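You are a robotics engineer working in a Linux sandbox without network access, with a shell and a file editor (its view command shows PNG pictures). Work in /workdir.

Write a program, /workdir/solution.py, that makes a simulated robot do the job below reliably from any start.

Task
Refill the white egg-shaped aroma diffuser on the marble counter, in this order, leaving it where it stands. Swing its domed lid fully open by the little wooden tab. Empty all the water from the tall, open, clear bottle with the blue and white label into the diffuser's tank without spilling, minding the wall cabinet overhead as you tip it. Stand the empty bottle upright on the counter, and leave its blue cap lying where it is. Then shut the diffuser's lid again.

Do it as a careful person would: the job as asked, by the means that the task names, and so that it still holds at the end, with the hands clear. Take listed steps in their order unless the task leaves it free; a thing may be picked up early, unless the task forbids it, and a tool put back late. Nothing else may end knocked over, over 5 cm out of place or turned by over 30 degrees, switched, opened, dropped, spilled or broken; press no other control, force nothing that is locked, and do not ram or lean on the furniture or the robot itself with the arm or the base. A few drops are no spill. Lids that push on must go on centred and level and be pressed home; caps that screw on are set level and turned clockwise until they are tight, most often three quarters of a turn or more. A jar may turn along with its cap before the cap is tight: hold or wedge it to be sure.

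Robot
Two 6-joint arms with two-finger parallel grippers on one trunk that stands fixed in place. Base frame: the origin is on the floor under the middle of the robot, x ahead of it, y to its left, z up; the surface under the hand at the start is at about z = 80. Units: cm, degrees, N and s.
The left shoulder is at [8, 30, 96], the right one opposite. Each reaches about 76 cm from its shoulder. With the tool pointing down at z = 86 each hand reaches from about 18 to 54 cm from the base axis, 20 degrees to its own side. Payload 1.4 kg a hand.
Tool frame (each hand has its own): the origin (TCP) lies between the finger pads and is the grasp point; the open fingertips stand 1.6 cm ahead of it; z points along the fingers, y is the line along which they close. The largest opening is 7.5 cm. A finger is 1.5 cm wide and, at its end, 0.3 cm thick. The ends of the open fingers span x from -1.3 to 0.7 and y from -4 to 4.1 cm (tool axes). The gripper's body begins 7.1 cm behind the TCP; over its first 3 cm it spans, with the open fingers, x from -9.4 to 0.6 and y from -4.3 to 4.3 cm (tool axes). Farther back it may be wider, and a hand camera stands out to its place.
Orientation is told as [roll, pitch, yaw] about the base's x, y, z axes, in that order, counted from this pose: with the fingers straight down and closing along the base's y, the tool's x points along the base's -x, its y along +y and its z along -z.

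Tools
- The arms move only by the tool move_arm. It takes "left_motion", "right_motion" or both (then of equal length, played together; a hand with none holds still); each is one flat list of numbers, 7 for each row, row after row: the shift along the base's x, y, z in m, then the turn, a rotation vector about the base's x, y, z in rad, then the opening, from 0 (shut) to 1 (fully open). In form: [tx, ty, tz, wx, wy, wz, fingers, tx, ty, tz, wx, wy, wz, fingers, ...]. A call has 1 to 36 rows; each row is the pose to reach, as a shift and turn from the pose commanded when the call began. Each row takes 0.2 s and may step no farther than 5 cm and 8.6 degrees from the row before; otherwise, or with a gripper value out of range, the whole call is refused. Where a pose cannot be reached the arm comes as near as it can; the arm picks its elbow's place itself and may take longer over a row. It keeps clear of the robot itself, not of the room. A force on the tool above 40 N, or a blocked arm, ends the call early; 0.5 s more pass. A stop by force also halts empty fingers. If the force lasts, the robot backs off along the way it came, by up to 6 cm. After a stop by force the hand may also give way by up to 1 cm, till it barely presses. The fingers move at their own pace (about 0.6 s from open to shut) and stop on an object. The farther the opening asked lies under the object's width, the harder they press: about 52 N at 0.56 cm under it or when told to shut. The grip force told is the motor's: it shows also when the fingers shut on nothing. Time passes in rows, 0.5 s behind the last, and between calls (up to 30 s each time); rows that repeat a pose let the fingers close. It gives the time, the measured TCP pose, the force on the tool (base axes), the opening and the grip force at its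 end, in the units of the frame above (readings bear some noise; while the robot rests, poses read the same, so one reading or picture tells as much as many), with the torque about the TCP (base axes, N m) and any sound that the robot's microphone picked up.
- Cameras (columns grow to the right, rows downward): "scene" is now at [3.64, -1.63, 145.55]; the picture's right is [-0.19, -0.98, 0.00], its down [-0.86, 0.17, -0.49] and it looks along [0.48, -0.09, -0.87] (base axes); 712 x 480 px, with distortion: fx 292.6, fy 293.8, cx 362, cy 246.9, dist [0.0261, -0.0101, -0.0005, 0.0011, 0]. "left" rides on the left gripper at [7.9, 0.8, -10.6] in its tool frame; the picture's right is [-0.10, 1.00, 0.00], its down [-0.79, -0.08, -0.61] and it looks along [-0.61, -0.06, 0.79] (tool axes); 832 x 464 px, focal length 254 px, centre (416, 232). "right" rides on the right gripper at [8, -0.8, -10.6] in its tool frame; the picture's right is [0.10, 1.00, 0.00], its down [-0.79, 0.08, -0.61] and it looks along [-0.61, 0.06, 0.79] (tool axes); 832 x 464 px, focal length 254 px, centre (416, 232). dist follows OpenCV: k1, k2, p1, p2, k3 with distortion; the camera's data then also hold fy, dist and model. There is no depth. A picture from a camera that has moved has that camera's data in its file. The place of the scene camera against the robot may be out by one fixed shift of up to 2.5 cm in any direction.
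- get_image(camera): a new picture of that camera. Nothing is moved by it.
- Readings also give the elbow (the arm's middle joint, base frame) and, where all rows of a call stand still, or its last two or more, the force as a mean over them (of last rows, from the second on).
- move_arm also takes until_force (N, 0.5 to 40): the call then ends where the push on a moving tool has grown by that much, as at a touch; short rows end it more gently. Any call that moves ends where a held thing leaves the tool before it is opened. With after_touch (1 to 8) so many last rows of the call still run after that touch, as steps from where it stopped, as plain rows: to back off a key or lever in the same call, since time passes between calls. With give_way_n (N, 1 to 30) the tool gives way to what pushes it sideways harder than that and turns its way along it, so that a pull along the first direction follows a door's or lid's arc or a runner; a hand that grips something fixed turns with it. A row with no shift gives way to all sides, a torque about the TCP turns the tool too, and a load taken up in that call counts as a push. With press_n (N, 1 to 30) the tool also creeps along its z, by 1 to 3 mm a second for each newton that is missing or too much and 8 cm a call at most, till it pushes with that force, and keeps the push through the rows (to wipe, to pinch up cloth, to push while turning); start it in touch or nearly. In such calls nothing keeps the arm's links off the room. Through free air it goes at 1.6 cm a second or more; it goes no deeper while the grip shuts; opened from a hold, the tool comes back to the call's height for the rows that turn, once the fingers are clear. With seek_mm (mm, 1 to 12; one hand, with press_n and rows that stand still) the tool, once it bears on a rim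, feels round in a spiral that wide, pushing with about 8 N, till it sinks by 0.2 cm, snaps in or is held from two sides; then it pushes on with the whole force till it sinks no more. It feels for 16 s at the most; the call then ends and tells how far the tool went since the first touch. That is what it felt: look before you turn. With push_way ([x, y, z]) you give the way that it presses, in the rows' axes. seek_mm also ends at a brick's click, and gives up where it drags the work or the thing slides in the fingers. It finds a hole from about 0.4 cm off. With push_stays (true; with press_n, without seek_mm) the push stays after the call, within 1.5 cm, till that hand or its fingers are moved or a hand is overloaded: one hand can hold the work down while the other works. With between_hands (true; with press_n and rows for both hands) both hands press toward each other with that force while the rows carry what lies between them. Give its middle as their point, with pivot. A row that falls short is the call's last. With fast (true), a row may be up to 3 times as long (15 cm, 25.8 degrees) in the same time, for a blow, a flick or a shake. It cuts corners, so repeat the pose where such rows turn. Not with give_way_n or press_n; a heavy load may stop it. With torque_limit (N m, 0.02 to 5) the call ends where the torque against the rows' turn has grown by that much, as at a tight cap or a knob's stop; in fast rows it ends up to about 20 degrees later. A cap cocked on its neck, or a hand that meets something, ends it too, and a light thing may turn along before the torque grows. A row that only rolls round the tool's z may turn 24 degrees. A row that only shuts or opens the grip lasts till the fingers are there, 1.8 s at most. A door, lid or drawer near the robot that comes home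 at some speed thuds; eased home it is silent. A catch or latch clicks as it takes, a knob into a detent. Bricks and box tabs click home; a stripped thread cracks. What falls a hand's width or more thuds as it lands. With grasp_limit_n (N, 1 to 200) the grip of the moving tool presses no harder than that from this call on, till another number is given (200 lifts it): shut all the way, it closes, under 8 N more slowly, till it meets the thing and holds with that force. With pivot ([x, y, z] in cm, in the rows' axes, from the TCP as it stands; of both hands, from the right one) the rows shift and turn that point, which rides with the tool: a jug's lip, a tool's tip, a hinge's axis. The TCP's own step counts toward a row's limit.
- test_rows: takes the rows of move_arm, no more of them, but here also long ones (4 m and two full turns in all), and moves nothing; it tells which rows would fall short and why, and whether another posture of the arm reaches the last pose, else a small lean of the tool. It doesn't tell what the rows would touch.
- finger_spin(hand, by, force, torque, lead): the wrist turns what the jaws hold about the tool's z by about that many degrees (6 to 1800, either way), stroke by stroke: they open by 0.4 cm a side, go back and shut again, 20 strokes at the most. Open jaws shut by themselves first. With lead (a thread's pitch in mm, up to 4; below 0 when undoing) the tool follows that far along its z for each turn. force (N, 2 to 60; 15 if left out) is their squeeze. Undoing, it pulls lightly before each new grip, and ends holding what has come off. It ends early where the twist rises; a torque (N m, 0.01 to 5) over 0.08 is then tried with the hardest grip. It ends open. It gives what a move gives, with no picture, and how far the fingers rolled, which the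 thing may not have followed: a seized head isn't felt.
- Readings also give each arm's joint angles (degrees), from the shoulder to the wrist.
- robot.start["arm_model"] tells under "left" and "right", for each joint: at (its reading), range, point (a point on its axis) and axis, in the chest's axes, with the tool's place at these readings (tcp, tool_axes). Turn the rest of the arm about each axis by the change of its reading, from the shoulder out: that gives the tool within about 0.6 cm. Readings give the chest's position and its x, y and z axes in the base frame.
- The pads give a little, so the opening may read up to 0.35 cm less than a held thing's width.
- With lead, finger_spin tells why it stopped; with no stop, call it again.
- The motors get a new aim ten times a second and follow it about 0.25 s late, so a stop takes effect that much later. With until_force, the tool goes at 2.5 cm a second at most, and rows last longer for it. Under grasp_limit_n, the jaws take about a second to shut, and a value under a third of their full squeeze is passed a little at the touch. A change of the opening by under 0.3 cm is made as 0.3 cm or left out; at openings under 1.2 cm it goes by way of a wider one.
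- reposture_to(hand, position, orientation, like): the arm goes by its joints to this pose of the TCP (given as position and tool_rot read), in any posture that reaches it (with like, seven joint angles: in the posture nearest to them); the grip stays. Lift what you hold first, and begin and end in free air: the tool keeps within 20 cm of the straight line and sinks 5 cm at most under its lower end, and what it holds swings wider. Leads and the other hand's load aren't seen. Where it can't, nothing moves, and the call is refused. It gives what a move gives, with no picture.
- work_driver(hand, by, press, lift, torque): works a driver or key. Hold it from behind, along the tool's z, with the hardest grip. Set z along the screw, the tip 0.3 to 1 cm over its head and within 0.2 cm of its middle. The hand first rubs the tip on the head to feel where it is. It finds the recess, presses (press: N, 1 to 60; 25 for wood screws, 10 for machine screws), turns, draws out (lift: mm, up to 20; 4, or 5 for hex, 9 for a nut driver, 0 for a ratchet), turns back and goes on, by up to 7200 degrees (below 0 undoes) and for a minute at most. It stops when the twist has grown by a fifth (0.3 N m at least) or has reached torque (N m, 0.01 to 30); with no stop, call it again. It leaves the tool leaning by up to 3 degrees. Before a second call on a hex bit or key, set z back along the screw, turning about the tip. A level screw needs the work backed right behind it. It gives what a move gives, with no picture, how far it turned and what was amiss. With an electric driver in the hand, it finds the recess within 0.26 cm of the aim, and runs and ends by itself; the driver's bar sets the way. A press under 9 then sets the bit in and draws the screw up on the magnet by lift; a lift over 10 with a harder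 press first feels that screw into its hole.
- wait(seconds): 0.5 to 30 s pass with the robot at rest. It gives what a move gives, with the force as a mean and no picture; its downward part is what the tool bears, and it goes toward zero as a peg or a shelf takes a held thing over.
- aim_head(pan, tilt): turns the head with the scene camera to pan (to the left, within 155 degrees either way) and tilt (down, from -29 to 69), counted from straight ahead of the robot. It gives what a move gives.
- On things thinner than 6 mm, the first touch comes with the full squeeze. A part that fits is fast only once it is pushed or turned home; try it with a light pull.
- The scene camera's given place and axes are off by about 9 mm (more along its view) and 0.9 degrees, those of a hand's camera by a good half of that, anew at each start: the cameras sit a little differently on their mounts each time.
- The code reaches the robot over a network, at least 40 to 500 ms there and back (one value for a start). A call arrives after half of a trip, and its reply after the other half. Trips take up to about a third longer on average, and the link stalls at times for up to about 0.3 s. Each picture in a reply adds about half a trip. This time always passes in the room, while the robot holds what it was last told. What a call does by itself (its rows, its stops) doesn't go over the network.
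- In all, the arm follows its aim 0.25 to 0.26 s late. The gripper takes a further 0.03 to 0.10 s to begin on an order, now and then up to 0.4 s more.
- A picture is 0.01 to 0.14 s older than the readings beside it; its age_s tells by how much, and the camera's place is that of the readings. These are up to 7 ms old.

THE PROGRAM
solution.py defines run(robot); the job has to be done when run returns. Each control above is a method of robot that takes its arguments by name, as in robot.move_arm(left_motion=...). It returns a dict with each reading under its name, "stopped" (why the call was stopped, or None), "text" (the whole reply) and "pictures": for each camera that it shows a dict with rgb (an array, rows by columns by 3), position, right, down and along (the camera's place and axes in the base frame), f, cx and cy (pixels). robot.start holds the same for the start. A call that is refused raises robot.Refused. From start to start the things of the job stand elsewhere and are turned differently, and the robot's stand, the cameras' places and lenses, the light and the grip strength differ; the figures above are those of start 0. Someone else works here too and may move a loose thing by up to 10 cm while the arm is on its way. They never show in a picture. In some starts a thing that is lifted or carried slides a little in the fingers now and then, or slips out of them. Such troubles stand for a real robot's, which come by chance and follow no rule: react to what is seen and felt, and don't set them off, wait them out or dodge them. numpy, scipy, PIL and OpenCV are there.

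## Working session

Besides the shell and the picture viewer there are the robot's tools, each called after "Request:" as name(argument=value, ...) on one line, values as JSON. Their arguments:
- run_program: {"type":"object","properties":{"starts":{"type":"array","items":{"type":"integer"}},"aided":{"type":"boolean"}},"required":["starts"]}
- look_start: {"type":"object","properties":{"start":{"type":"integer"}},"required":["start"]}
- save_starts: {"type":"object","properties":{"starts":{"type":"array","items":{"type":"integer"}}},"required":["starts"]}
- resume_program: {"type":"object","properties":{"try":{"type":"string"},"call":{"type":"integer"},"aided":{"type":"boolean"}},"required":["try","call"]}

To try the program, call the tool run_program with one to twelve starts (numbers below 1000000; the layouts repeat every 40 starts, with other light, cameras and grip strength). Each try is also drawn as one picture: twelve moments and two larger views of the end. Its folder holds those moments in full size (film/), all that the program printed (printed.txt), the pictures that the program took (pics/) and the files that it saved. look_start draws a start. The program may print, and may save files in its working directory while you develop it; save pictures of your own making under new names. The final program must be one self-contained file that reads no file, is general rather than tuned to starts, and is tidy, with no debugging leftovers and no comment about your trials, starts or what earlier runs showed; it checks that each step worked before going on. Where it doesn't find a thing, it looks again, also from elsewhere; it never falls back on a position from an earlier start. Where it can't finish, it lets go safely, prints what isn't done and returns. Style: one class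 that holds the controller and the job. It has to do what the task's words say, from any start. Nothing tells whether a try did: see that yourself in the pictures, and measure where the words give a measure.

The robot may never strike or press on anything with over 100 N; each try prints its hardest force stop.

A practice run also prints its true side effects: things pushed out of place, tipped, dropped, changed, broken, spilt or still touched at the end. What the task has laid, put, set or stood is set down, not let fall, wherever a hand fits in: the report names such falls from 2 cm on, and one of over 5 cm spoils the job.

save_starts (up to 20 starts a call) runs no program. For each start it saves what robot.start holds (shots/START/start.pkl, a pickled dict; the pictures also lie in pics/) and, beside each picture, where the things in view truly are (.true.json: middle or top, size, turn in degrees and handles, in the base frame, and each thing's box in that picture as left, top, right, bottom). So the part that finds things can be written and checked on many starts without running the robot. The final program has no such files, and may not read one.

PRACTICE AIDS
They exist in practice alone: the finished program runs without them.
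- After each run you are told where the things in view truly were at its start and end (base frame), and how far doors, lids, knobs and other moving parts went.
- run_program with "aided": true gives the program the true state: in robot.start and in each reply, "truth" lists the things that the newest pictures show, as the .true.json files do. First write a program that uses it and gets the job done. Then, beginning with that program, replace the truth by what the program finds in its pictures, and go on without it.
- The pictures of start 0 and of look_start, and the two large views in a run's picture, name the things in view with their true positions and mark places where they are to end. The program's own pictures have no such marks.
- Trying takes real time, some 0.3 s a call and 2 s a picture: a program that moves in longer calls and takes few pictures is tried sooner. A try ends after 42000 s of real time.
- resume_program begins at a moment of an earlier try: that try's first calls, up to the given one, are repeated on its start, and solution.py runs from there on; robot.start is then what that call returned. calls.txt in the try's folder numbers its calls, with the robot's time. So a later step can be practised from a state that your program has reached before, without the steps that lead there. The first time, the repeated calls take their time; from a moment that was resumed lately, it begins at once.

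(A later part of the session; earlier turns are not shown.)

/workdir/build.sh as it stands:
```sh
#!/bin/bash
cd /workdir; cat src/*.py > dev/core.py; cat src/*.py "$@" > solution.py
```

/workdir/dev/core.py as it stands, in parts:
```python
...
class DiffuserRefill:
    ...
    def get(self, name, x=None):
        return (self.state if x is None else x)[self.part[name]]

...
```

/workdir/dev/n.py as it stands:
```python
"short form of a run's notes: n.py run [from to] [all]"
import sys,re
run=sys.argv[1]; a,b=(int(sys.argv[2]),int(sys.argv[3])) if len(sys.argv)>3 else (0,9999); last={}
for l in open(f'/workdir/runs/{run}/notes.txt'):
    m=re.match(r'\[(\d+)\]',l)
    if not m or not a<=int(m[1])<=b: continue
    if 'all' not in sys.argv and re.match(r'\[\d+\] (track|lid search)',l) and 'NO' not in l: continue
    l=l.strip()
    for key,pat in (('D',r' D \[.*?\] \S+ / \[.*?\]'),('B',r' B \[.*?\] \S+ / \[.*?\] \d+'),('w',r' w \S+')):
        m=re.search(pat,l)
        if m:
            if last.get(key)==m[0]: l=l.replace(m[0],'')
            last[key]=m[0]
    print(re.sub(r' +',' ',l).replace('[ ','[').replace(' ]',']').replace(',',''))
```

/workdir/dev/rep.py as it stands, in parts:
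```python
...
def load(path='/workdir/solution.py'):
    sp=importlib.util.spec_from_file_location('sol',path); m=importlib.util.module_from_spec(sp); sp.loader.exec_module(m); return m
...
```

```bash
cd /workdir && cat src/40_job.py; cat dev/x_common.py dev/x3.py; cat dev/ed.py; ls dev; ls runs keep
```

```text
    # ------------------------------------------------------------------ getting about and looking

    def go(self, hand, goal, watching=()):
        """Take an empty hand to a posture, looking on the way whether some things have stayed put."""
        if np.abs(goal - self.joints[hand]).max() < 2 * DEG:
            return
        path = self.route(hand, self.joints[hand], goal, np.full(6, 14 * DEG))
        near = np.argmax([self.apart(hand, q, goal) < 10 for q in path]) if watching else 0
        if near:
            self.follow(hand, path[:near])
            for name in watching:
                self.confirm(name, "scene", hand, needed=False)
        self.follow(hand, path[near:])

    def withdraw(self, hand, rest=REST):
        """Get an empty hand out from among the things and back to its rest."""
        q = self.joints[hand]
        if self.gaps(hand, q) < 1:
            self.follow(hand, self.shifted(hand, q, self.way_out(hand, q, 6.0), [0.5, 1]), 4.0)
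        self.go(hand, rest)
        self.grip(hand, 0)

    def draw_back(self):
        """Learn enough of the room to leave the start, and lift the hands off the counter."""
        self.read(self.robot.aim_head(pan=LOOKS[0][0], tilt=LOOKS[0][1]))
        view = self.view("scene")
        self.search_walls(view)
        for name in THINGS:
            self.search(view, name)
        for hand in HANDS:
            arm = forward(hand, self.joints[hand])
            self.follow(hand, self.joints[hand] - [0, 9 / np.linalg.norm(arm.tcp - arm.shoulder), 0, 0, 0, 0])
            self.grip(hand, 0)

    def locate(self, name, views):
        """Find a thing in any of some pictures, where it was or elsewhere."""
        return any([self.track(view, name) for view in views]) or any(self.search(view, name) for view in views)

    def survey(self):
        """With the hands at rest, find the diffuser, its lid's angle, the bottle, the walls and all else that stands about."""
        pan, tilt, turned = LOOKS[self.setbacks % len(LOOKS)]
        for hand in HANDS:
            self.withdraw(hand, REST + np.radians(turned))
        self.read(self.robot.aim_head(pan=pan, tilt=tilt))
        views = [self.view(camera) for camera in CAMERAS]
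        for name in THINGS:
            if not (self.track(views[0], name) or self.locate(name, views[1:]) or self.search(views[0], name)):
                raise Trouble(f"the {name} is not to be seen")
        if self.lid_touched:
            self.reset("lid", self.search_lid(views, self.get("diffuser")[5:], np.radians(np.arange(-2, 110)))[1], [3 * DEG])
        self.search_walls(views[0])
        for view in views:
            self.track(view, "diffuser")
        self.map_clutter(views)
        self.note("survey", "right")

    def confirm(self, name, *cameras, needed=True):
        """Make sure, by the first camera that shows it, that a thing is still where it was.

        Unless a sight of it is needed, a thing that is hidden from all of them passes too.
        """
        place, views = getattr(self, name)()[0], []
        for camera in cameras:
            views.append(self.view(camera))
            if self.track(views[-1], name):
                if np.linalg.norm(getattr(self, name)()[0] - place) < 2:
                    return
                break
        else:
            if not needed and all(self.hides(view, name) for view in views):
                return
            any(self.search(view, name) for view in views + [self.view("scene")])
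        raise Trouble(f"the {name} is not where it was")

    def close_in(self, hand, name, posture, tolerance):
        """Go to a posture that hangs on where a thing is, looking at the thing till the hand is there."""
        for _ in range(3):
            self.follow(hand, posture(), 4.0)
            self.settle(hand, posture())
            self.confirm(name, hand, "scene")
            self.note("close in", hand, 0, posture())
            if self.miss(hand, posture()) < tolerance:
                return

    # ------------------------------------------------------------------ the lid

    def swing_lid(self, end):
        """Push the lid by its tab, with shut fingertips, till it is fully open or shut."""
        plan = self.plan_swing(self.get("lid")[0], end)
        hand = plan.hand
        self.note("plan", plan)
        if plan.cost > FEASIBLE:
            raise Trouble("the tab is out of reach")

        def at_tab():
            return self.swing_postures(plan, self.get("lid"), -0.5)[0]

        shift = self.way_out(hand, at_tab())
        self.go(hand, self.shifted(hand, at_tab(), shift, 1), THINGS)
        self.confirm("diffuser", hand, "scene")
        for share, tolerance in ((0.45, 0.4), (0, 0.22)):
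            self.close_in(hand, "diffuser", lambda: self.shifted(hand, at_tab(), shift, share), tolerance)
        self.lid_touched = True
        self.loosen("diffuser", 0.25 * NUDGE["diffuser"])
        for start, angle in zip(plan.angles, plan.angles[1:]):
            path = self.swing_postures(plan, [(start + angle) / 2, angle])
            self.push(hand, path, 4)
            if not self.lid_follows([self.view(camera) for camera in CAMERAS], angle, plan.way):
                self.stops[hand].append(path[-1])
                raise Trouble("the fingertips came off the tab")
        self.push(hand, self.swing_postures(plan, [end, end], [0, 0.4 if plan.way > 0 else 1.1]), 2)
        self.follow(hand, at_tab(), 4.0)
        self.follow(hand, self.shifted(hand, at_tab(), self.way_out(hand, at_tab()), [0.5, 1]), 4.0)

    def open_lid(self):
        self.swing_lid(LID_OPEN)

    def shut_lid(self):
        self.swing_lid(0.0)

    # ------------------------------------------------------------------ the bottle

    def take_bottle(self):
        """Take the bottle with the hand and grip that also suit the pour, and lift it."""
        best = SimpleNamespace(cost=FEASIBLE, hand=None)
        for hand in HANDS:
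            for held in map(self.held_by, GRIPS):
                (cost,), (approach,) = self.standing_costs(hand, held, self.bottle()[0][None, :2])
                if cost + 1 < best.cost:
                    cost += self.plan_pour(hand, held).cost
                    if cost < best.cost:
                        best = SimpleNamespace(cost=cost, hand=hand, held=held, approach=approach)
        self.note("plan", best)
        if best.hand is None:
            raise Trouble("no hand can both take and pour the bottle")
        hand, (heading, length, _) = best.hand, best.approach
        self.grip(hand, FULL_OPENING)
        self.go(hand, self.beside(hand, best.held, self.bottle()[0], best.approach, 1), ("bottle",))
        self.confirm("bottle", hand, "scene")
        for share, tolerance in ((3.9 / length, 0.4), (0, 0.35)):
            self.close_in(hand, "bottle", lambda: self.beside(hand, best.held, self.bottle()[0], best.approach, share), tolerance)
        self.grip(hand, 0, grasp_limit_n=SQUEEZE)
        self.read(self.robot.wait(seconds=0.5))
        tcp, tool = self.tool(hand)
        self.home = self.bottle()[0]
        self.holder, self.grip_axes = hand, tool.T @ about(2, heading)
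        self.reset("bottle", [*((self.home - tcp) @ tool), 0, 0], [0.3, 0.3, 0.3, 2 * DEG, 2 * DEG])
        self.check_hold()
        self.lift_to(self.home + LIFT * UP, heading)
        self.check_hold()
        self.note("lifted", hand)

    def check_hold(self):
        """Make sure that the bottle is in the fingers, and see how it sits there."""
        hand = self.holder
        if abs(self.width[hand] - 2 * BOTTLE_RADIUS) > 1.5:
            self.let_go()
            raise Trouble("the bottle is not in the fingers")
        self.loosen("bottle", 0.2 * SLIP)
        if not self.track(self.view(hand), "bottle"):
            self.loosen("bottle", SLIP)
            raise Trouble("the bottle sits differently in the fingers")

    def let_go(self):
        hand, place = self.holder, self.bottle()[0]
        self.holder = None
        self.reset("bottle", [*place[:2], 0, 0, 0], np.multiply(BOTTLE_SPREAD, [0.2, 0.2, 1, 1, 1]))
        self.grip(hand, FULL_OPENING)
        self.sag[hand] = np.zeros(6)

    def lift_to(self, foot, heading, settle=True):
        """Raise or lower the bottle, upright, on a straight line."""
        hand = self.holder
        path = self.holding(hand, self.bottle_in_hand(), np.linspace(self.bottle()[0], foot, 4)[1:], about(2, heading))
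        self.follow(hand, path, 3.0)
        if settle:
            self.settle(hand, path[-1], 0.25)

    def carry(self, foot, heading):
        """Take the bottle, upright, to a place."""
        hand, held, (start, axes) = self.holder, self.bottle_in_hand(), self.bottle()
        path = self.route(hand, np.r_[start, math.atan2(axes[1, 0], axes[0, 0])], np.r_[foot, heading], [5, 5, 4, 0.25],
                          lambda p: self.holding(hand, held, p[..., :3], about(2, p[..., 3])))
        self.follow(hand, path, 8.0)
        self.check_hold()

    def pour(self):
        """Tip the bottle over the tank, stage by stage, till it has drained, and right it again."""
        hand = self.holder
        self.check_hold()
        plan = self.plan_pour(hand, self.bottle_in_hand())
        self.note("plan", plan)
        if plan.cost > FEASIBLE:
            self.stand_bottle()
            raise Trouble("the bottle can't be poured as it is held")

        def postures(tilts):
            at = np.interp(tilts, POUR[:, 0], np.linspace(0, 1, len(POUR)))
            return self.pour_postures(hand, self.bottle_in_hand(), along(POUR, at), along(plan.choices, at))

        arm, reached = self.arm(hand, postures([0])[0]), 0.0
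        self.carry(arm.tcp + arm.axes @ self.bottle_in_hand()[0], plan.choices[0, 0])
        self.confirm("diffuser", hand, "scene", OTHER[hand])
        try:
            for tilt in DRY_TILTS:
                self.follow(hand, postures(np.linspace(reached, tilt, 11)[1:]), 6.0)
                reached = tilt
                self.check_hold()
                self.confirm("diffuser", "scene", OTHER[hand], hand, needed=False)
                self.settle(hand, postures([tilt])[0], 0.4)
                self.note("pour", hand, tilt / DEG, postures([tilt])[0])
            self.note_sag(hand)
            self.lead(hand, postures(WET_TILTS))
            self.read(self.robot.wait(seconds=3))
            self.note("pour", hand, 127, postures(WET_TILTS)[-1])
            self.check_hold()
            self.emptied = self.bottle_tilt() > DRAINED
        finally:
            if self.holder:
                self.follow(hand, postures(np.linspace(self.bottle_tilt(), 0, 41)), 9.0)

    def stand_bottle(self):
        """Set the bottle down upright, where it stood or else on the nearest free spot, and draw the fingers off it."""
        hand = self.holder
        self.check_hold()
        foot, approach = self.choose_spot(hand)
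        heading = approach[0]
        self.carry(foot + LIFT * UP, heading)
        self.lift_to(foot + 1.2 * UP, heading)
        self.check_hold()
        self.lift_to(foot - 0.4 * UP, heading, settle=False)
        self.note("down", hand)
        held = self.bottle_in_hand()
        self.let_go()
        self.follow(hand, self.beside(hand, held, self.bottle()[0], approach, [0.25, 0.5, 0.75, 1]), 4.0)
        self.confirm("bottle", hand, "scene")
        self.note("stood", hand)

    def choose_spot(self, hand):
        places = self.home[:2] + grid(*[np.arange(-18, 19, 3.0)] * 2).reshape(-1, 2)
        balls = np.column_stack([places, np.full(len(places), COUNTER)])[:, None] + BOTTLE_BALLS[:, :3]
        plan = self.plan_swing(LID_OPEN, 0.0, bottle=False)
        centres, radii = self.spheres(self.arm(plan.hand, self.swing_postures(plan, plan.angles)), 0)
        sweep = (np.linalg.norm(balls[:, :, None, None] - centres, axis=-1) - radii).min((2, 3))
        room = (np.minimum(self.from_clutter(balls) + 2, self.from_diffuser(balls)) - BOTTLE_BALLS[:, 3]).min(1)
        room = np.minimum(room, places[:, 0] - self.get("wall")[0] + COUNTER_DEPTH - BOTTLE_RADIUS + 2)
        costs, approaches = self.standing_costs(hand, self.bottle_in_hand(), places)
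        away = np.linalg.norm(places - self.home[:2], axis=1)
        costs += shortfall(room - 1, 3.0) + 2 * np.maximum(4 - (sweep - BOTTLE_BALLS[:, 3]).min(1), 0) ** 2 + 0.3 * away + 3 * (away > 0)
        best = np.argmin(costs)
        return np.r_[places[best], COUNTER], approaches[best]

    # ------------------------------------------------------------------ the job

    def next_step(self):
        angle = self.get("lid")[0]
        if self.holder:
            return self.stand_bottle if self.emptied else self.pour
        if not self.emptied:
            return self.take_bottle if angle > OPEN_ENOUGH else self.open_lid
        return self.shut_lid if angle > SHUT_ENOUGH else None

    def refill(self):
        """Take step after step, each chosen by what is seen, till the job is done or has failed too often."""
        self.attempt(self.draw_back)
        for _ in range(MOST_STEPS):
            if self.holder or self.attempt(self.survey):
                step = self.next_step()
                if step is None:
                    print("The diffuser is refilled and shut, and the bottle stands on the counter.")
                    return
                self.attempt(step)
        self.give_up()

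    def attempt(self, step, *arguments):
        try:
            step(*arguments)
            return True
        except (Trouble, self.robot.Refused) as trouble:
            print(f"Setback: {trouble}.")
            self.note("setback", trouble)
            self.setbacks += 1
            return False

    def give_up(self):
        """Put down what is held, clear the hands away and tell what is left to do."""
        for _ in range(2):
            if self.holder:
                self.attempt(self.stand_bottle)
        for hand in HANDS:
            if hand != self.holder:
                self.attempt(self.withdraw, hand)
        undone = {"the bottle is not emptied": not self.emptied, "the bottle is not set down": self.holder,
                  "the lid is not shut": self.get("lid")[0] > SHUT_ENOUGH}
        print("Not done: " + (", ".join(text for text, open_still in undone.items() if open_still) or "the last check") + ".")


import pickle
np.set_printoptions(precision=2, suppress=True, linewidth=170)
class Rec:
    def __init__(s, robot): s.r=robot; s.start=robot.start; s.Refused=robot.Refused; s.log=[('start',{},robot.start)]; s.T={}; s.take(robot.start); s.last=robot.start; s.i=0
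    def take(s,rep):
        for t in rep.get('truth',[]): s.T[t['name']]=t
    def __getattr__(s,n):
        f=getattr(s.r,n)
        def g(**kw):
            rep=f(**kw); s.log.append((n,kw,rep)); s.take(rep); s.i+=1
            if 'clock' in rep: s.last=rep
            if rep.get('stopped'): print('  STOPPED',s.i,n,rep['stopped'])
            if 'leant' in rep['text'] or 'out of reach' in rep['text']: print('  TEXT',s.i,rep['text'][:200])
            return rep
        return g
    def save(s): pickle.dump([(n,k,dict(r,pictures={c:{a:b for a,b in p.items() if a!='rgb'} for c,p in (r.get('pictures') or {}).items()})) for n,k,r in s.log],open('log.pkl','wb'))
class Dev(DiffuserRefill):
    log=[]; hook=None
    def say(j,*a): j.log.append('[%d] '%getattr(j.robot,'i',0)+' '.join(map(str,a)))
    def note(j,tag,*a):
        rb=j.robot; T=rb.T
        if j.hook: j.hook(tag,*a)
        if tag in('mask','map'): return
        if tag=='behind': j.log[-1]+=' seen %.0f %.2f true %s'%(a[1][a[2].argmax()]/DEG,a[2].max(),T.get('aroma diffuser lid',{}).get('now')); return
        if tag=='setback': return j.say('SETBACK',a[0])
        if tag=='lid search':
            p,s=a; return j.say(tag,(p[s.argmax()]/DEG).round(),'%.2f'%s.max())
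        if tag in('track','search'):
            v,name,f=a; return j.say(tag,v.camera,name,'%d/%d'%(f.found[name],f.due[name]),'tab %d/%d'%(f.found['tab'],f.due['tab']),'' if j.shows(f,name) else 'NO')
        if tag=='plan':
            p=a[0]; return j.say(tag,getattr(p,'hand',''),'%.1f'%p.cost,(p.turns[[0,-1]]/DEG).round().tolist() if hasattr(p,'turns') else (p.choices[[0,7,8,10]]/[DEG,DEG,1,1]).round(1).tolist() if hasattr(p,'choices') else (p.held[0].round(1),(p.approach/[DEG,1,1]).round(1).tolist()) if p.hand else '')
        h,val,goal=(list(a)+[0,None])[:3] if len(a)==1 else a
        f,A=j.bottle(); lag='' if goal is None else 'miss %s'%(forward(h,j.joints[h]).tcp-forward(h,goal).tcp).round(1)
        D=T.get('aroma diffuser',{}); B=T.get('distilled water bottle',{})
        j.say(tag,h[0],'%.0f'%val,'lid',T.get('aroma diffuser lid',{}).get('now'),'/%.0f'%(j.get('lid')[0]/DEG),'D',D.get('centre'),D.get('tilt'),'/',j.diffuser()[0][:2].round(1),
              'B',B.get('centre'),B.get('tilt'),'/',(f+9.4*A[:,2]).round(1),'%.0f'%(math.acos(min(A[2,2],1))/DEG),'w',j.width[h],lag,'wall %.1f %.1f'%(j.get('wall')[0],j.side_wall) if tag=='survey' else '')
def run(robot):
    rb=Rec(robot); j=Dev(rb); j.log=[]
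    try: j.refill()
    finally: rb.save(); open('notes.txt','w').write('\n'.join(j.log)+'\n')
def sub(path, old, new):
    s=open('/workdir/src/'+path).read()
    assert s.count(old)==1, (path, s.count(old), old[:70])
    open('/workdir/src/'+path,'w').write(s.replace(old,new))
H,V,M,P,J='00_head.py','10_vision.py','20_motion.py','30_plan.py','40_job.py'
def cut(path, a, b, new):
    s=open('/workdir/src/'+path).read()
    assert s.count(a)==1,(s.count(a),a); i=s.index(a); k=s.index(b,i) if b else len(s)
    open('/workdir/src/'+path,'w').write(s[:i]+new+s[k:])
a1.py
a2.py
an.py
b.py
c1.py
c2.py
c3.py
cal.pkl
core.py
d1.py
dc.py
ds.py
e1.py
e2.py
e3.py
e4.py
e5.py
e6.py
ed.py
f1.py
f2.py
f3.py
im.py
key.py
kin.py
lg.py
lv.py
lv2.py
n.py
o1.py
o2.py
o3.py
o4.py
off.py
p1.py
p2.py
p3.py
p4.py
p5.py
probe.pkl
pv.py
r1.py
r2.py
rep.py
ro.py
s1.py
s2.py
snap.py
state_015_start8.pkl
state_021_start33.pkl
state_023_start15.pkl
t1.py
t2.py
t3.py
t4.py
t5.py
t6.py
t7.py
t8.py
trk.py
w1.py
why.py
x1.py
x2.py
x3.py
x4.py
x5.py
x6.py
x_common.py
keep:
021_start22
021_start26
021_start33
021_start9
023_start1
023_start11
023_start12
023_start13
023_start15
023_start18
023_start19
023_start24
023_start25
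023_start27
023_start33
023_start38

runs:
003_start0
004_start2
004_start26
004_start30
005_start22
006_start30
007_start30
008_start110
008_start30
008_start70
009_start47
009_start7
010_start30
011_start22
011_start30
012_start22
012_start30
012_start33
013_start26
014_start9
015_start8
016_start8
017_start8
018_start8
019_start8
020_start20
021_start22
021_start26
021_start33
021_start9
022_start33
023_start1
023_start11
023_start12
023_start13
023_start15
023_start18
023_start19
023_start24
023_start25
023_start27
023_start33
023_start38
024_start15
025_start15
026_start15
027_start15
```

```bash
cd /workdir && cat dev/off.py dev/p5.py dev/why.py dev/rep.py dev/lg.py dev/b.py; grep -h -o "[^.]*\(click\|thud\|sound\)[^.]*" -r runs/023_start*/calls.txt | sort | uniq -c | head
```

```text
import sys,pickle,json,time; sys.path.insert(0,'/workdir/dev'); sys.path.insert(0,'/workdir')
from core import *
from mont import mont
np.set_printoptions(precision=2,suppress=True,linewidth=170)
def truth(s):
    T={}
    for c in ['scene','left','right']:
        for t in json.load(open(f'/workdir/shots/{s}/pics/000_{c}.true.json'))['things']: T.setdefault(t['name'],t)
    return T
def job(s):
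    st=pickle.load(open(f'/workdir/shots/{s}/start.pkl','rb')); return DiffuserRefill(SimpleNamespace(start=st)),st
def overlay(j,v,r,sc=1):
    im=cv2.resize(np.ascontiguousarray(v.picture['rgb'][...,::-1]),None,fx=sc,fy=sc,interpolation=cv2.INTER_CUBIC)
    for u,g in zip(j.drawn(v,r.model,r.state),r.good): cv2.circle(im,tuple(((u+.5)*sc-.5).round().astype(int).tolist()),1,(0,255,0) if g else (0,0,255),-1)
    return im
def wrap(a): return (a+180)%360-180
def ideal(s):
    "a job whose state is the truth, with the clutter from the truth"
    from scipy.ndimage import distance_transform_edt as edt
    j,st=job(s); T=truth(s); D=T['aroma diffuser']; B=T['distilled water bottle']
    m=np.array(T['distilled water bottle cap']['centre'][:2])-[33,-20]
    j.reset('diffuser',[*D['centre'][:2],0,0,0,(D['yaw']-90)*DEG],[1]*6); j.reset('bottle',[*B['centre'][:2],0,0,0],[1]*5); j.reset('wall',80+m[0],[1]); j.side_wall=-54+m[1]
    P=grid(*[np.arange(n) for n in MAP_SIZE])+MAP_CORNER-[m[0],m[1],80]; occ=np.zeros(MAP_SIZE,bool)
    for x,y,r,h in ((50,-46.5,3.6,21.5),(70,-33.5,2.8,22.5),(66,-45.5,4.6,17),(33,-20,2,2),(58.5,41.5,11,10)): occ|=(np.hypot(P[...,0]-x,P[...,1]-y)<=r)&(P[...,2]<=h)
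    occ|=(np.abs(P[...,0]-47)<=15)&(np.abs(P[...,1]-6.5)<=6)&(P[...,2]<=1); occ|=(np.abs(P[...,0]-47)<=14)&(np.abs(P[...,1]-6.5)<=2.5)&(P[...,2]<=8)
    occ|=box_distance([80,6.5,22],PLUGS_HALF,P)<0
    j.clutter=edt(~occ)-0.3
    for h in HANDS: j.joints[h]=REST.copy()
    return j,T
from off import *
for s in map(int,sys.argv[1:]):
    j,T=ideal(s); j.state[j.part['lid']]=LID_OPEN; out='%2d D%s tab %4d B%s w%.0f'%(s,j.get('diffuser')[:2].round(),wrap(j.get('diffuser')[5]/DEG),j.get('bottle')[:2].round(),j.get('wall')[0])
    for h in HANDS:
      R=[]
      if h=="left" and s not in (15,18,32): continue
      for g in GRIPS:
        held=j.held_by(g); (c,),(hd,)=j.standing_costs(h,held,j.bottle()[0][None,:2])
        p=j.plan_pour(h,held); R.append((p.cost+min(c,60),c,p,g))
      _,c,p,g=min(R,key=lambda r:r[0])
      out+=' |%s g%d %s+%s'%(h[0],round(g[0]/DEG),'X' if c>50 else '%.0f'%c,'X' if p.cost>50 else '%.1f h%d..%d s%d..%d e%.0f..%.0f a%.0f'%(p.cost,*(p.choices[[7,10],0]/DEG).round(),*(p.choices[[7,10],1]/DEG).round(),*p.choices[[7,10],2],np.abs(p.choices[7:,3]).max()))
    print(out,flush=True)
from off import *
import core
def why(j,hand,q,**case):
    "which ball and which obstacle limit a posture"
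    keep=core.np.minimum; got=[]
    class Spy:
        def __getattr__(s,n): return getattr(np,n)
        class minimum:
            def __new__(c,*a): return keep(*a)
            @staticmethod
            def reduce(d): got.append(np.array(d)); return keep.reduce(d)
    core.np=Spy(); g=j.gaps(hand,q,**case); core.np=np
    r=j.spheres(j.arm(hand,q),0,case.get('held'))[1]; d=got[-1]-r; a,b=np.unravel_index(d.argmin(),d.shape); room=np.minimum(q-JOINT_LOW,JOINT_HIGH-q)
    return '%.1f %s/%d j%d:%.0f'%(g,'counter side wall cabinet slab shoulder clutter other diffuser bottle'.split()[a],b,room.argmin()+1,room.min()/DEG)
if __name__=='__main__':
  for s in (18,15):
    j,T=ideal(s); held=j.held_by(GRIPS[1])
    for hd in range(-28,80,12): print(s,hd,[why(j,'right',j.beside('right',held,j.bottle()[0],about(2,hd*DEG),sh),width=7.5,bottle=False) for sh in (0,.5,1)])
  j,T=ideal(13); p=j.plan_swing(LID_OPEN,0,False)
  print([why(j,'right',q,width=0,swinging=a,bottle=False) for q,a in zip(j.swing_postures(p,p.angles),p.angles)][:3])
  for a in (100,95): print(a,j.plan_swing(a*DEG,0,False).cost)
"replay a run's log through the solution.py that made it (or the present one)"
import sys,pickle,importlib.util,numpy as np,cv2
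sys.path.insert(0,'/workdir'); from mont import mont; from lg import log
np.set_printoptions(precision=2,suppress=True,linewidth=170)
class End(Exception): pass
class Fake:
    Refused=type('Refused',(Exception,),{})
    def __init__(s,run,upto=1e9): s.L=log(run); s.start=s.L[0][2]; s.i=0; s.upto=upto; s.T={}; s.take(s.start); s.hook=None
    def take(s,rep):
        for t in rep.get('truth',[]): s.T[t['name']]=t
    def save(s): pass
    def __getattr__(s,n):
        def g(**kw):
            if s.hook: s.hook(s.i,n,kw)
            s.i+=1
            if s.i>=min(len(s.L),s.upto+1): raise End
            m,k,r=s.L[s.i]
            if m!=n: print('DIVERGED at',s.i,m,n); raise End
            s.take(r); return r
        return g
def load(path='/workdir/solution.py'):
    sp=importlib.util.spec_from_file_location('sol',path); m=importlib.util.module_from_spec(sp); sp.loader.exec_module(m); return m
def overlay(j,v,r,sc=1):
    im=cv2.resize(np.ascontiguousarray(v.picture['rgb'][...,::-1]),None,fx=sc,fy=sc,interpolation=cv2.INTER_CUBIC)
    for u,g in zip(j.drawn(v,r.model,r.state),r.good): cv2.circle(im,tuple(((u+.5)*sc-.5).round().astype(int).tolist()),1,(0,255,0) if g else (0,0,255),-1)
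    return im
import pickle,cv2,glob,numpy as np
import os,shutil
def log(run):
    if not os.path.isdir(f'/workdir/keep/{run}'): shutil.copytree(f'/workdir/runs/{run}'+'/pics',f'/workdir/keep/{run}')
    L=pickle.load(open(f'/workdir/runs/{run}/log.pkl','rb')); F=[f for f in sorted(glob.glob(f'/workdir/keep/{run}/*.png')) if '/000_' not in f]
    for i,(n,k,r) in enumerate(L):
        for c,p in r.get('pictures',{}).items():
            f=F.pop(0) if i else f'/workdir/keep/{run}/000_{c}.png'; assert c in f.split('/')[-1]
            if 'rgb' not in p: p['rgb']=np.ascontiguousarray(cv2.imread(f)[...,::-1])
            else: assert (p['rgb']==cv2.imread(f)[...,::-1]).all()
    return L
"very brief notes: b.py run [from to]: plans, setbacks, and changes of the true state"
import sys,re,pickle,numpy as np
for run in [a for a in sys.argv[1:] if '_' in a]:
    L=pickle.load(open(f'/workdir/runs/{run}/log.pkl','rb')); ev=[]; last={}
    for i,(n,k,r) in enumerate(L):
        for t in r.get('truth',[]):
            if t['name'] in('aroma diffuser',):
                v=np.array([*t['centre'][:2],t['yaw']/8,t.get('tilt',0)/5])
                if t['name'] not in last or np.abs(v-last[t['name']]).max()>.45: ev.append((i,'D%s y%d t%d'%(t['centre'][:2],(t['yaw']+90)%360-180,t.get('tilt',0)))); last[t['name']]=v
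    for l in open(f'/workdir/runs/{run}/notes.txt'):
        m=re.match(r'\[(\d+)\] (.*)',l)
        if not m: continue
        if re.match('SETBACK|plan',m[2]): ev.append((int(m[1]),m[2].replace('.0,',',').replace('.0]',']').replace('SETBACK','!!')))
        elif re.match('lifted|stood|down',m[2]): ev.append((int(m[1]),m[2].split()[0]))
        elif m[2].startswith('survey'): ev.append((int(m[1]),'survey '+re.search(r'lid \S+ \S+',m[2])[0]))
        elif m[2].startswith('push') and 'true' in m[2]: ev.append((int(m[1]),'>%.0f'%float(m[2].split()[-1]) if m[2].split()[-1]!='None' else '>?'))
    print('==',run,' '.join((e if e[0]=='>' else '| %d %s'%(i,e)) for i,e in sorted(ev,key=lambda e:e[0])).replace(',',''))
```

```bash
cd /workdir && ./build.sh dev/x_common.py dev/x3.py && cat > dev/g1.py <<'E'
import sys,pickle,re,collections
c=collections.Counter()
import glob
for f in glob.glob('keep/*/log.pkl'):
    for n,k,r in pickle.load(open(f,'rb')):
        if r.get('sound') or 'sound' in r.get('text','') or 'hear' in r.get('text',''): c[(f[5:16],str(r.get('sound'))[:60])]+=1
print(c)
L=pickle.load(open('keep/023_start27/log.pkl','rb'))
t=0;last=None
for i,(n,k,r) in enumerate(L):
    t=r.get('clock',t)
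    for x in r.get('truth',[]):
        if x['name']=='aroma diffuser lid' and x.get('now')!=last: last=x.get('now'); print(i,round(t),last,end=' | ')
E
python3 dev/g1.py; python3 dev/b.py 023_start27
```

```text
Counter()
== 023_start27 | 0 D[59.3 -18.2] y11 t3 | 12 survey lid -0.0 /0 | 12 plan left 2.8 [[-48 16 -72] [-64 16 -12]] | 29 D[59.1 -18.7] y11 t4 >12 >18 >27 >36 | 44 D[59.2 -18.8] y7 t4 >46 >51 >55 | 58 !! the fingertips came off the tab | 65 survey lid 55.1 /54 | 65 plan right 1.1 [[72 16 36] [72 24 60]] | 74 D[59.4 -18.3] y7 t3 >37 | 95 !! the fingertips came off the tab | 101 survey lid 36.7 /38 | 101 plan right 1.6 [[72 8 36] [80 16 12]] >23 | 115 !! the fingertips came off the tab | 121 survey lid 22.9 /24 | 121 plan right 2.5 [[-48 8 -36] [-48 24 -36]] | 137 !! the diffuser is not where it was | 144 survey lid 9.9 /11 | 144 plan right 2.7 [[64 8 48] [80 16 12]] >-0 | 174 !! the fingertips came off the tab | 181 survey lid -0.0 /1 | 181 plan left 3.1 [[-56 8 -60] [-64 24 -72]] | 196 !! the left arm was held back on its way | 199 !! the left arm was held back on its way | 202 !! the left arm was held back on its way | 209 survey lid -0.0 /1 | 209 plan left 3.2 [[-56 8 -60] [-64 24 -72]] >5 >20 >24 | 237 D[59.3 -18.8] y7 t4 >37 >41 >51 | 249 D[59.2 -18.7] y11 t5 >61 >73 >90 >101 | 272 survey lid 104.2 /103 | 272 plan right 8.2 (array([7.4 0.  2.4]) [84 7 1.5]) | 289 lifted | 290 plan  2.3 [[-30 -80 1 0] [-57.8 -83.9 4.1 0] [-57.9 -86.2 3.6 0] [-60 -90 2.2 0]] | 292 D[59.4 -18.7] y4 t3 | 295 D[59.5 -18.8] y-2 t3 | 299 D[59.7 -18.8] y-8 t3 | 301 D[60.8 -18.4] y-23 t3 | 305 D[62.0 -17.8] y-26 t3 | 307 !! the right arm was held back on its way | 308 plan  2.8 [[-30 -90 0 -0.8] [-43.5 -90 3.9 -0.1] [-47.3 -90 3.4 -0.3] [-60 -90 2.2 -0.8]] | 335 down | 338 stoodTraceback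 (most recent call last):
  File "/workdir/dev/g1.py", line 8, in <module>
    L=pickle.load(open('keep/023_start27/log.pkl','rb'))
                  ~~~~^^^^^^^^^^^^^^^^^^^^^^^^^^^^^^^^^
FileNotFoundError: [Errno 2] No such file or directory: 'keep/023_start27/log.pkl'
```

```bash
cd /workdir && sed -i "s#keep/\*/log.pkl#runs/02*/log.pkl#; s#keep/023_start27#runs/023_start27#" dev/g1.py && python3 dev/g1.py; echo; python3 dev/n.py 023_start27 65 101 all | cut -c1-200; cat dev/ro.py; ls runs/023_start27 *.py
```

```text
Counter({('023_start25', 'None'): 1, ('021_start9/', 'None'): 1, ('021_start26', 'None'): 1, ('023_start38', 'None'): 1, ('021_start22', 'None'): 1, ('023_start1/', 'None'): 1, ('021_start33', 'None'): 1, ('023_start24', 'None'): 1, ('023_start19', 'None'): 1, ('023_start33', 'None'): 1, ('023_start27', 'None'): 1, ('023_start18', 'None'): 1, ('023_start15', 'None'): 1})
0 0 -0.0 | 31 60 12.3 | 35 64 18.4 | 39 68 26.6 | 43 73 35.5 | 44 73 36.2 | 47 76 46.3 | 51 80 51.2 | 55 84 55.1 | 74 120 52.2 | 76 123 51.4 | 77 124 51.3 | 79 128 48.9 | 82 131 44.3 | 87 138 40.8 | 88 140 36.7 | 107 173 33.4 | 110 176 23.4 | 112 179 22.9 | 128 209 20.7 | 129 211 18.2 | 133 217 12.7 | 134 219 10.4 | 138 224 9.9 | 150 252 8.6 | 152 255 -0.0 | 223 395 5.1 | 227 398 13.6 | 228 400 19.3 | 229 400 19.7 | 232 404 24.5 | 236 407 31.3 | 237 409 37.1 | 241 412 41.3 | 245 416 50.9 | 249 419 61.3 | 253 423 73.1 | 257 427 89.6 | 258 427 89.7 | 261 430 101.2 | 265 433 103.8 | 266 435 104.2 | 295 506 104.3 | 305 520 104.4 | 307 527 104.5 | 322 560 104.8 | 323 564 104.9 | 325 572 105.0 | 
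[65] track scene bottle 79/106 tab 6/16
[65] track scene diffuser 48/58 tab 6/16
[65] lid search [2. 55.] 1.20
[65] track scene diffuser 51/59 tab 8/16
[65] track right diffuser 50/50 tab 0/0
[65] track left diffuser 46/57 tab 3/11
[65] survey r 0 lid 55.1 /54 D [59.4 -18.5 85.8] 3 / [58.4 -18.7] B [29.8 -9.9 89.4] 0 / [28.9 -10.1 89.4] 0 w 0.0 wall 78.9 -55.5
[65] plan right 1.1 [[72.0 16.0 36.0] [72.0 24.0 60.0]]
[67] track scene bottle 79/106 tab 7/16
[68] track scene diffuser 53/59 tab 10/16
[70] track right diffuser 64/71 tab 19/26
[75] track right diffuser 33/46 tab 4/17
[75] close in r 0 lid 52.2 /56 D [59.4 -18.3 85.8] 3 / [58.4 -18.6] B [29.8 -9.9 89.4] 0 / [28.9 -10. 89.4] 0 miss [0.1 -0. -0.8]
[80] track right diffuser 17/32 tab 0/15 NO
[81] track scene diffuser 43/59 tab 1/16
[81] close in r 0 lid 48.9 /56 D [59.4 -18.5 85.8] 3 / [58.4 -18.6] B [29.8 -9.9 89.4] 0 / [28.9 -10.1 89.4] 0 miss [-0.1 0.1 -0.6]
[85] track right diffuser 23/44 tab 0/21 NO
[86] track scene diffuser 44/57 tab 4/16
[86] close in r 0 lid 44.3 /56 miss [-0. -0.1 0.1]
[91] track right diffuser 26/43 tab 0/17
[91] close in r 0 lid 36.7 /56 B [29.8 -9.9 89.4] 0 / [28.9 -10. 89.4] 0 miss [0. -0.1 0.1]
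[92] push r 0 lid 36.7 /56 miss [-0.1 0. -0.3] seen 36 1.80 true 36.7
[95] SETBACK the fingertips came off the tab
[101] track scene bottle 77/106 tab 12/15
[101] track scene diffuser 56/60 tab 12/15
[101] lid search [6. 36.] 1.78
[101] track scene diffuser 56/60 tab 12/15
[101] track right diffuser 68/73 tab 9/9
[101] track left diffuser 53/60 tab 7/9
[101] survey r 0 lid 36.7 /38 D [59.4 -18.5 85.8] 3 / [58.7 -18.7] B [29.8 -9.9 89.4] 0 / [29.3 -10.4 89.4] 0 wall 79.3 -55.5
[101] plan right 1.6 [[72.0 8.0 36.0] [80.0 16.0 12.0]]
"ro.py run calls [scale] [new]: replay, with the fitted outlines, tab and fingertips drawn, cropped round the diffuser"
from rep import *
run=sys.argv[1]; C=list(map(int,sys.argv[2].split(','))); half=int(sys.argv[3]) if len(sys.argv)>3 else 0
m=load(f'/workdir/runs/{run}/solution.py'); rb=Fake(run,max(C)+3); j=m.Dev(rb); j.log=[]; ims=[];lab=[]
def hook(i,n,kw):
    if i in C and rb.L[i][0]=='get_image':
        cam=rb.L[i][1]['camera']; v=m.SimpleNamespace(camera=cam,picture=rb.L[i][2]['pictures'][cam]); pose=j.camera_pose(v)
        o,A=j.lid(); tab=m.TAB_MIDDLE+m.TAB_HALF*m.grid([-1,1],[-1,1],[-1,1]).reshape(-1,3); d,D=j.diffuser()
        c=j.project(v,pose,d+9*m.UP); h=half or int(v.picture['f']*13/np.linalg.norm(d+9*m.UP-pose[0])); sc=200/h
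        M=np.array([[sc,0,200-c[0]*sc],[0,sc,200-c[1]*sc]]); im=cv2.warpAffine(np.ascontiguousarray(v.picture['rgb'][...,::-1]),M,(400,400),flags=cv2.INTER_CUBIC); im=((im/255.)**.75*255).astype('uint8')
        P=[(tab@A.T+o,(255,0,255)),(m.circle(4.63,11,24)@D.T+d,(0,200,0)),(m.circle(5.9,3.6,24)@D.T+d,(0,200,0))]+[(m.FINGERTIP_POINTS[:8]@j.tool(hd)[1].T+j.tool(hd)[0],(0,255,255)) for hd in m.HANDS]
        for p,col in P:
            for u in j.project(v,pose,p): cv2.circle(im,tuple((M@[*u,1]).round().astype(int).tolist()),1,col,-1)
        T=rb.T['aroma diffuser']; ims.append(im); lab.append('%d %s'%(i,cam)); print(i,cam,'yaw %.0f true %.0f'%(j.get('diffuser')[5]/m.DEG,T['yaw']-90),'tilt',(j.get('diffuser')[3:5]/m.DEG).round(1),T.get('tilt'),'lid %.0f'%(j.get('lid')[0]/m.DEG),rb.T['aroma diffuser lid']['now'])
rb.hook=hook
try: j.refill()
except End: pass
mont(ims,3 if len(ims)!=4 else 2,'/workdir/v/a.png',1,lab)
crops.py
mont.py
solution.py
tab.py

runs/023_start27:
calls.txt
film
film.png
log.pkl
notes.txt
pics
printed.txt
solution.py
```

```bash
cd /workdir && python3 dev/ro.py 023_start27 70,75,80,81,85,91; python3 - <<'E'
import pickle
L=pickle.load(open('/workdir/runs/023_start27/log.pkl','rb'))
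print([r['text'][-200:] for n,k,r in L if 'sound' in r['text'] or 'hear' in r['text']])
import re
for s in (27,25,24,15):
  L=pickle.load(open(f'/workdir/runs/023_start{s}/log.pkl','rb'))
  print([(i,n,[l for l in r['text'].split('\n') if 'sound' in l or 'hear' in l],[k for k in r if 'ound' in k or 'hear' in k]) for i,(n,k,r) in enumerate(L) if 'sound' in r['text'] or 'hear' in r['text']])
E
```

```text
Setback: the fingertips came off the tab.
70 right yaw 5 true 7 tilt [0.6 2.4] 3 lid 55 55.1
75 right yaw 5 true 7 tilt [0.7 2.5] 3 lid 56 52.2
80 right yaw 5 true 7 tilt [0.7 2.5] 3 lid 56 48.9
81 scene yaw 5 true 7 tilt [0.6 2.5] 3 lid 56 48.9
85 right yaw 5 true 7 tilt [0.6 2.5] 3 lid 56 44.3
91 right yaw 5 true 7 tilt [0.6 2.6] 3 lid 56 36.7
["t joints allow a turn about the tool's z of: [90.0, -140.0]\nchest position: [-0.0, 0.01, 96.0]\nchest axes: [[1.0, 0.0, 0.0], [0.0, 1.0, 0.0], [0.0, 0.0, 1.0]]\nhead pan, tilt: [-25.0, 56.1]\nheard: thud"]
[(152, 'move_arm', ['heard: thud'], ['heard'])]
[(177, 'move_arm', ['heard: thud'], ['heard'])]
[(174, 'move_arm', ['heard: thud'], ['heard'])]
[(170, 'move_arm', ['heard: thud'], ['heard'])]
```

View /workdir/v/a.png

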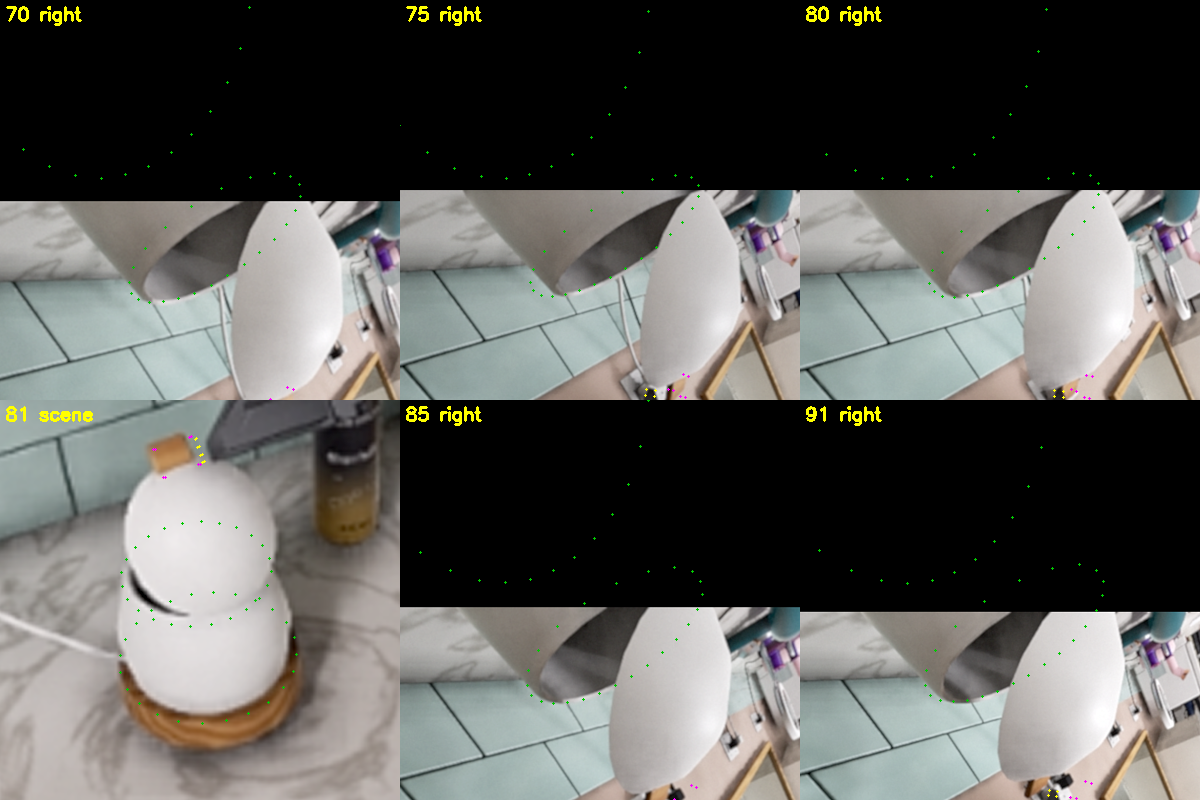

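```bash
cd /workdir && python3 dev/n.py 023_start27 101 175 all | grep -v "track scene\|lid search" | cut -c1-150 | head -40; grep -n "" runs/023_start27/calls.txt | sed -n 70,96p | cut -c1-100; python3 dev/ro.py 023_start27 86,93,95,113,115,136 2>&1 | tail -6
```

```text
[101] track right diffuser 68/73 tab 9/9
[101] track left diffuser 53/60 tab 7/9
[101] survey r 0 lid 36.7 /38 D [59.4 -18.5 85.8] 3 / [58.7 -18.7] B [29.8 -9.9 89.4] 0 / [29.3 -10.4 89.4] 0 w 0.0 wall 79.3 -55.5
[101] plan right 1.6 [[72.0 8.0 36.0] [80.0 16.0 12.0]]
[106] track right diffuser 35/42 tab 20/27
[108] track right diffuser 16/17 tab 0/1 NO
[109] close in r 0 lid 33.4 /37 D [59.4 -18.5 85.8] 3 / [58.6 -18.6] B [29.8 -9.9 89.4] 0 / [29.2 -10.3 89.4] 0 miss [0.2 -0. 0.]
[111] track right diffuser 21/20 tab 0/0
[111] close in r 0 lid 23.4 /37 D [59.4 -18.5 85.8] 3 / [58.6 -18.7] B [29.8 -9.9 89.4] 0 / [29.1 -10.3 89.4] 0 miss [0.2 -0. -0.]
[112] push r 0 lid 22.9 /37 miss [-0.1 -0. -0.2] seen 24 1.20 true 22.9
[115] SETBACK the fingertips came off the tab
[121] track right diffuser 55/64 tab 6/8
[121] track left diffuser 63/74 tab 9/10
[121] survey r 0 lid 22.9 /24 D [59.4 -18.5 85.8] 3 / [58.5 -18.6] B [29.8 -9.9 89.4] 0 / [29. -10.2 89.4] 0 wall 79.2 -55.5
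[121] plan right 2.5 [[-48.0 8.0 -36.0] [-48.0 24.0 -36.0]]
[125] track right diffuser 75/78 tab 14/15
[127] track right diffuser 62/68 tab 4/8
[132] track right diffuser 21/22 tab 0/0
[132] close in r 0 lid 18.2 /24 D [59.4 -18.5 85.8] 3 / [58.6 -18.5] B [29.8 -9.9 89.4] 0 / [29.1 -10.1 89.4] 0 miss [-0.1 -0.1 0.2]
[135] track right diffuser 14/23 tab 0/8 NO
[137] search right diffuser 4/58 tab 0/28 NO
[137] search scene diffuser 7/14 tab 0/7 NO
[137] search scene diffuser 16/22 tab 8/14 NO
[137] SETBACK the diffuser is not where it was
[144] track right diffuser 46/49 tab 0/1
[144] track left diffuser 41/49 tab 6/6
[144] survey r 0 lid 9.9 /11 D [59.4 -18.5 85.8] 3 / [58.5 -18.5] B [29.8 -9.9 89.4] 0 / [28.9 -10. 89.4] 0 wall 79.2 -55.0
[144] plan right 2.7 [[64.0 8.0 48.0] [80.0 16.0 12.0]]
[149] track right diffuser 24/24 tab 0/0
[151] track right diffuser 28/33 tab 0/4
[151] close in r 0 lid 8.6 /11 D [59.4 -18.5 85.8] 3 / [58.6 -18.5] miss [0.1 -0.1 -0.1]
[156] track right diffuser 16/17 tab 0/0 NO
[157] close in r 0 lid -0.0 /11 miss [0.2 0.1 0.4]
[162] track right diffuser 19/20 tab 0/0 NO
[163] close in r 0 lid -0.0 /11 D [59.4 -18.5 85.7] 3 / [58.5 -18.5] miss [0.1 0. 0.3]
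[168] track right diffuser 18/20 tab 0/0 NO
[169] close in r 0 lid -0.0 /11 miss [0.1 -0.1 0.3]
[170] push r 0 lid -0.0 /11 D [59.4 -18.5 85.8] 3 / [58.5 -18.5] miss [-0.5 -0.1 -1.7]
[171] push r 0 lid -0.0 /11 miss [-0.3 0.1 -0.8] seen 0 0.87 true -0.0
[174] SETBACK the fingertips came off the tab
70:70 112.9 s get_image
71:71 115.6 s move_arm
72:72 117.2 s move_arm
73:73 118.8 s move_arm
74:74 120.4 s move_arm
75:75 120.7 s get_image
76:76 122.9 s move_arm
77:77 124.5 s move_arm
78:78 126.1 s move_arm
79:79 127.7 s move_arm
80:80 128.0 s get_image
81:81 128.6 s get_image
82:82 130.9 s move_arm
83:83 132.6 s move_arm
84:84 134.3 s move_arm
85:85 134.6 s get_image
86:86 135.3 s get_image
87:87 138.2 s move_arm
88:88 139.8 s move_arm
89:89 141.5 s move_arm
90:90 143.1 s move_arm
91:91 143.4 s get_image
92:92 146.2 s move_arm
93:93 146.5 s get_image
94:94 146.9 s get_image
95:95 147.4 s get_image
96:96 153.5 s move_arm
95 left yaw 5 true 7 tilt [0.6 2.6] 3 lid 36 36.7
113 scene yaw 7 true 7 tilt [0.7 2.7] 3 lid 37 22.9
Setback: the fingertips came off the tab.
115 left yaw 7 true 7 tilt [0.7 2.7] 3 lid 24 22.9
136 scene yaw 7 true 6 tilt [0.7 2.8] 3 lid 24 10.4
Setback: the diffuser is not where it was.
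```

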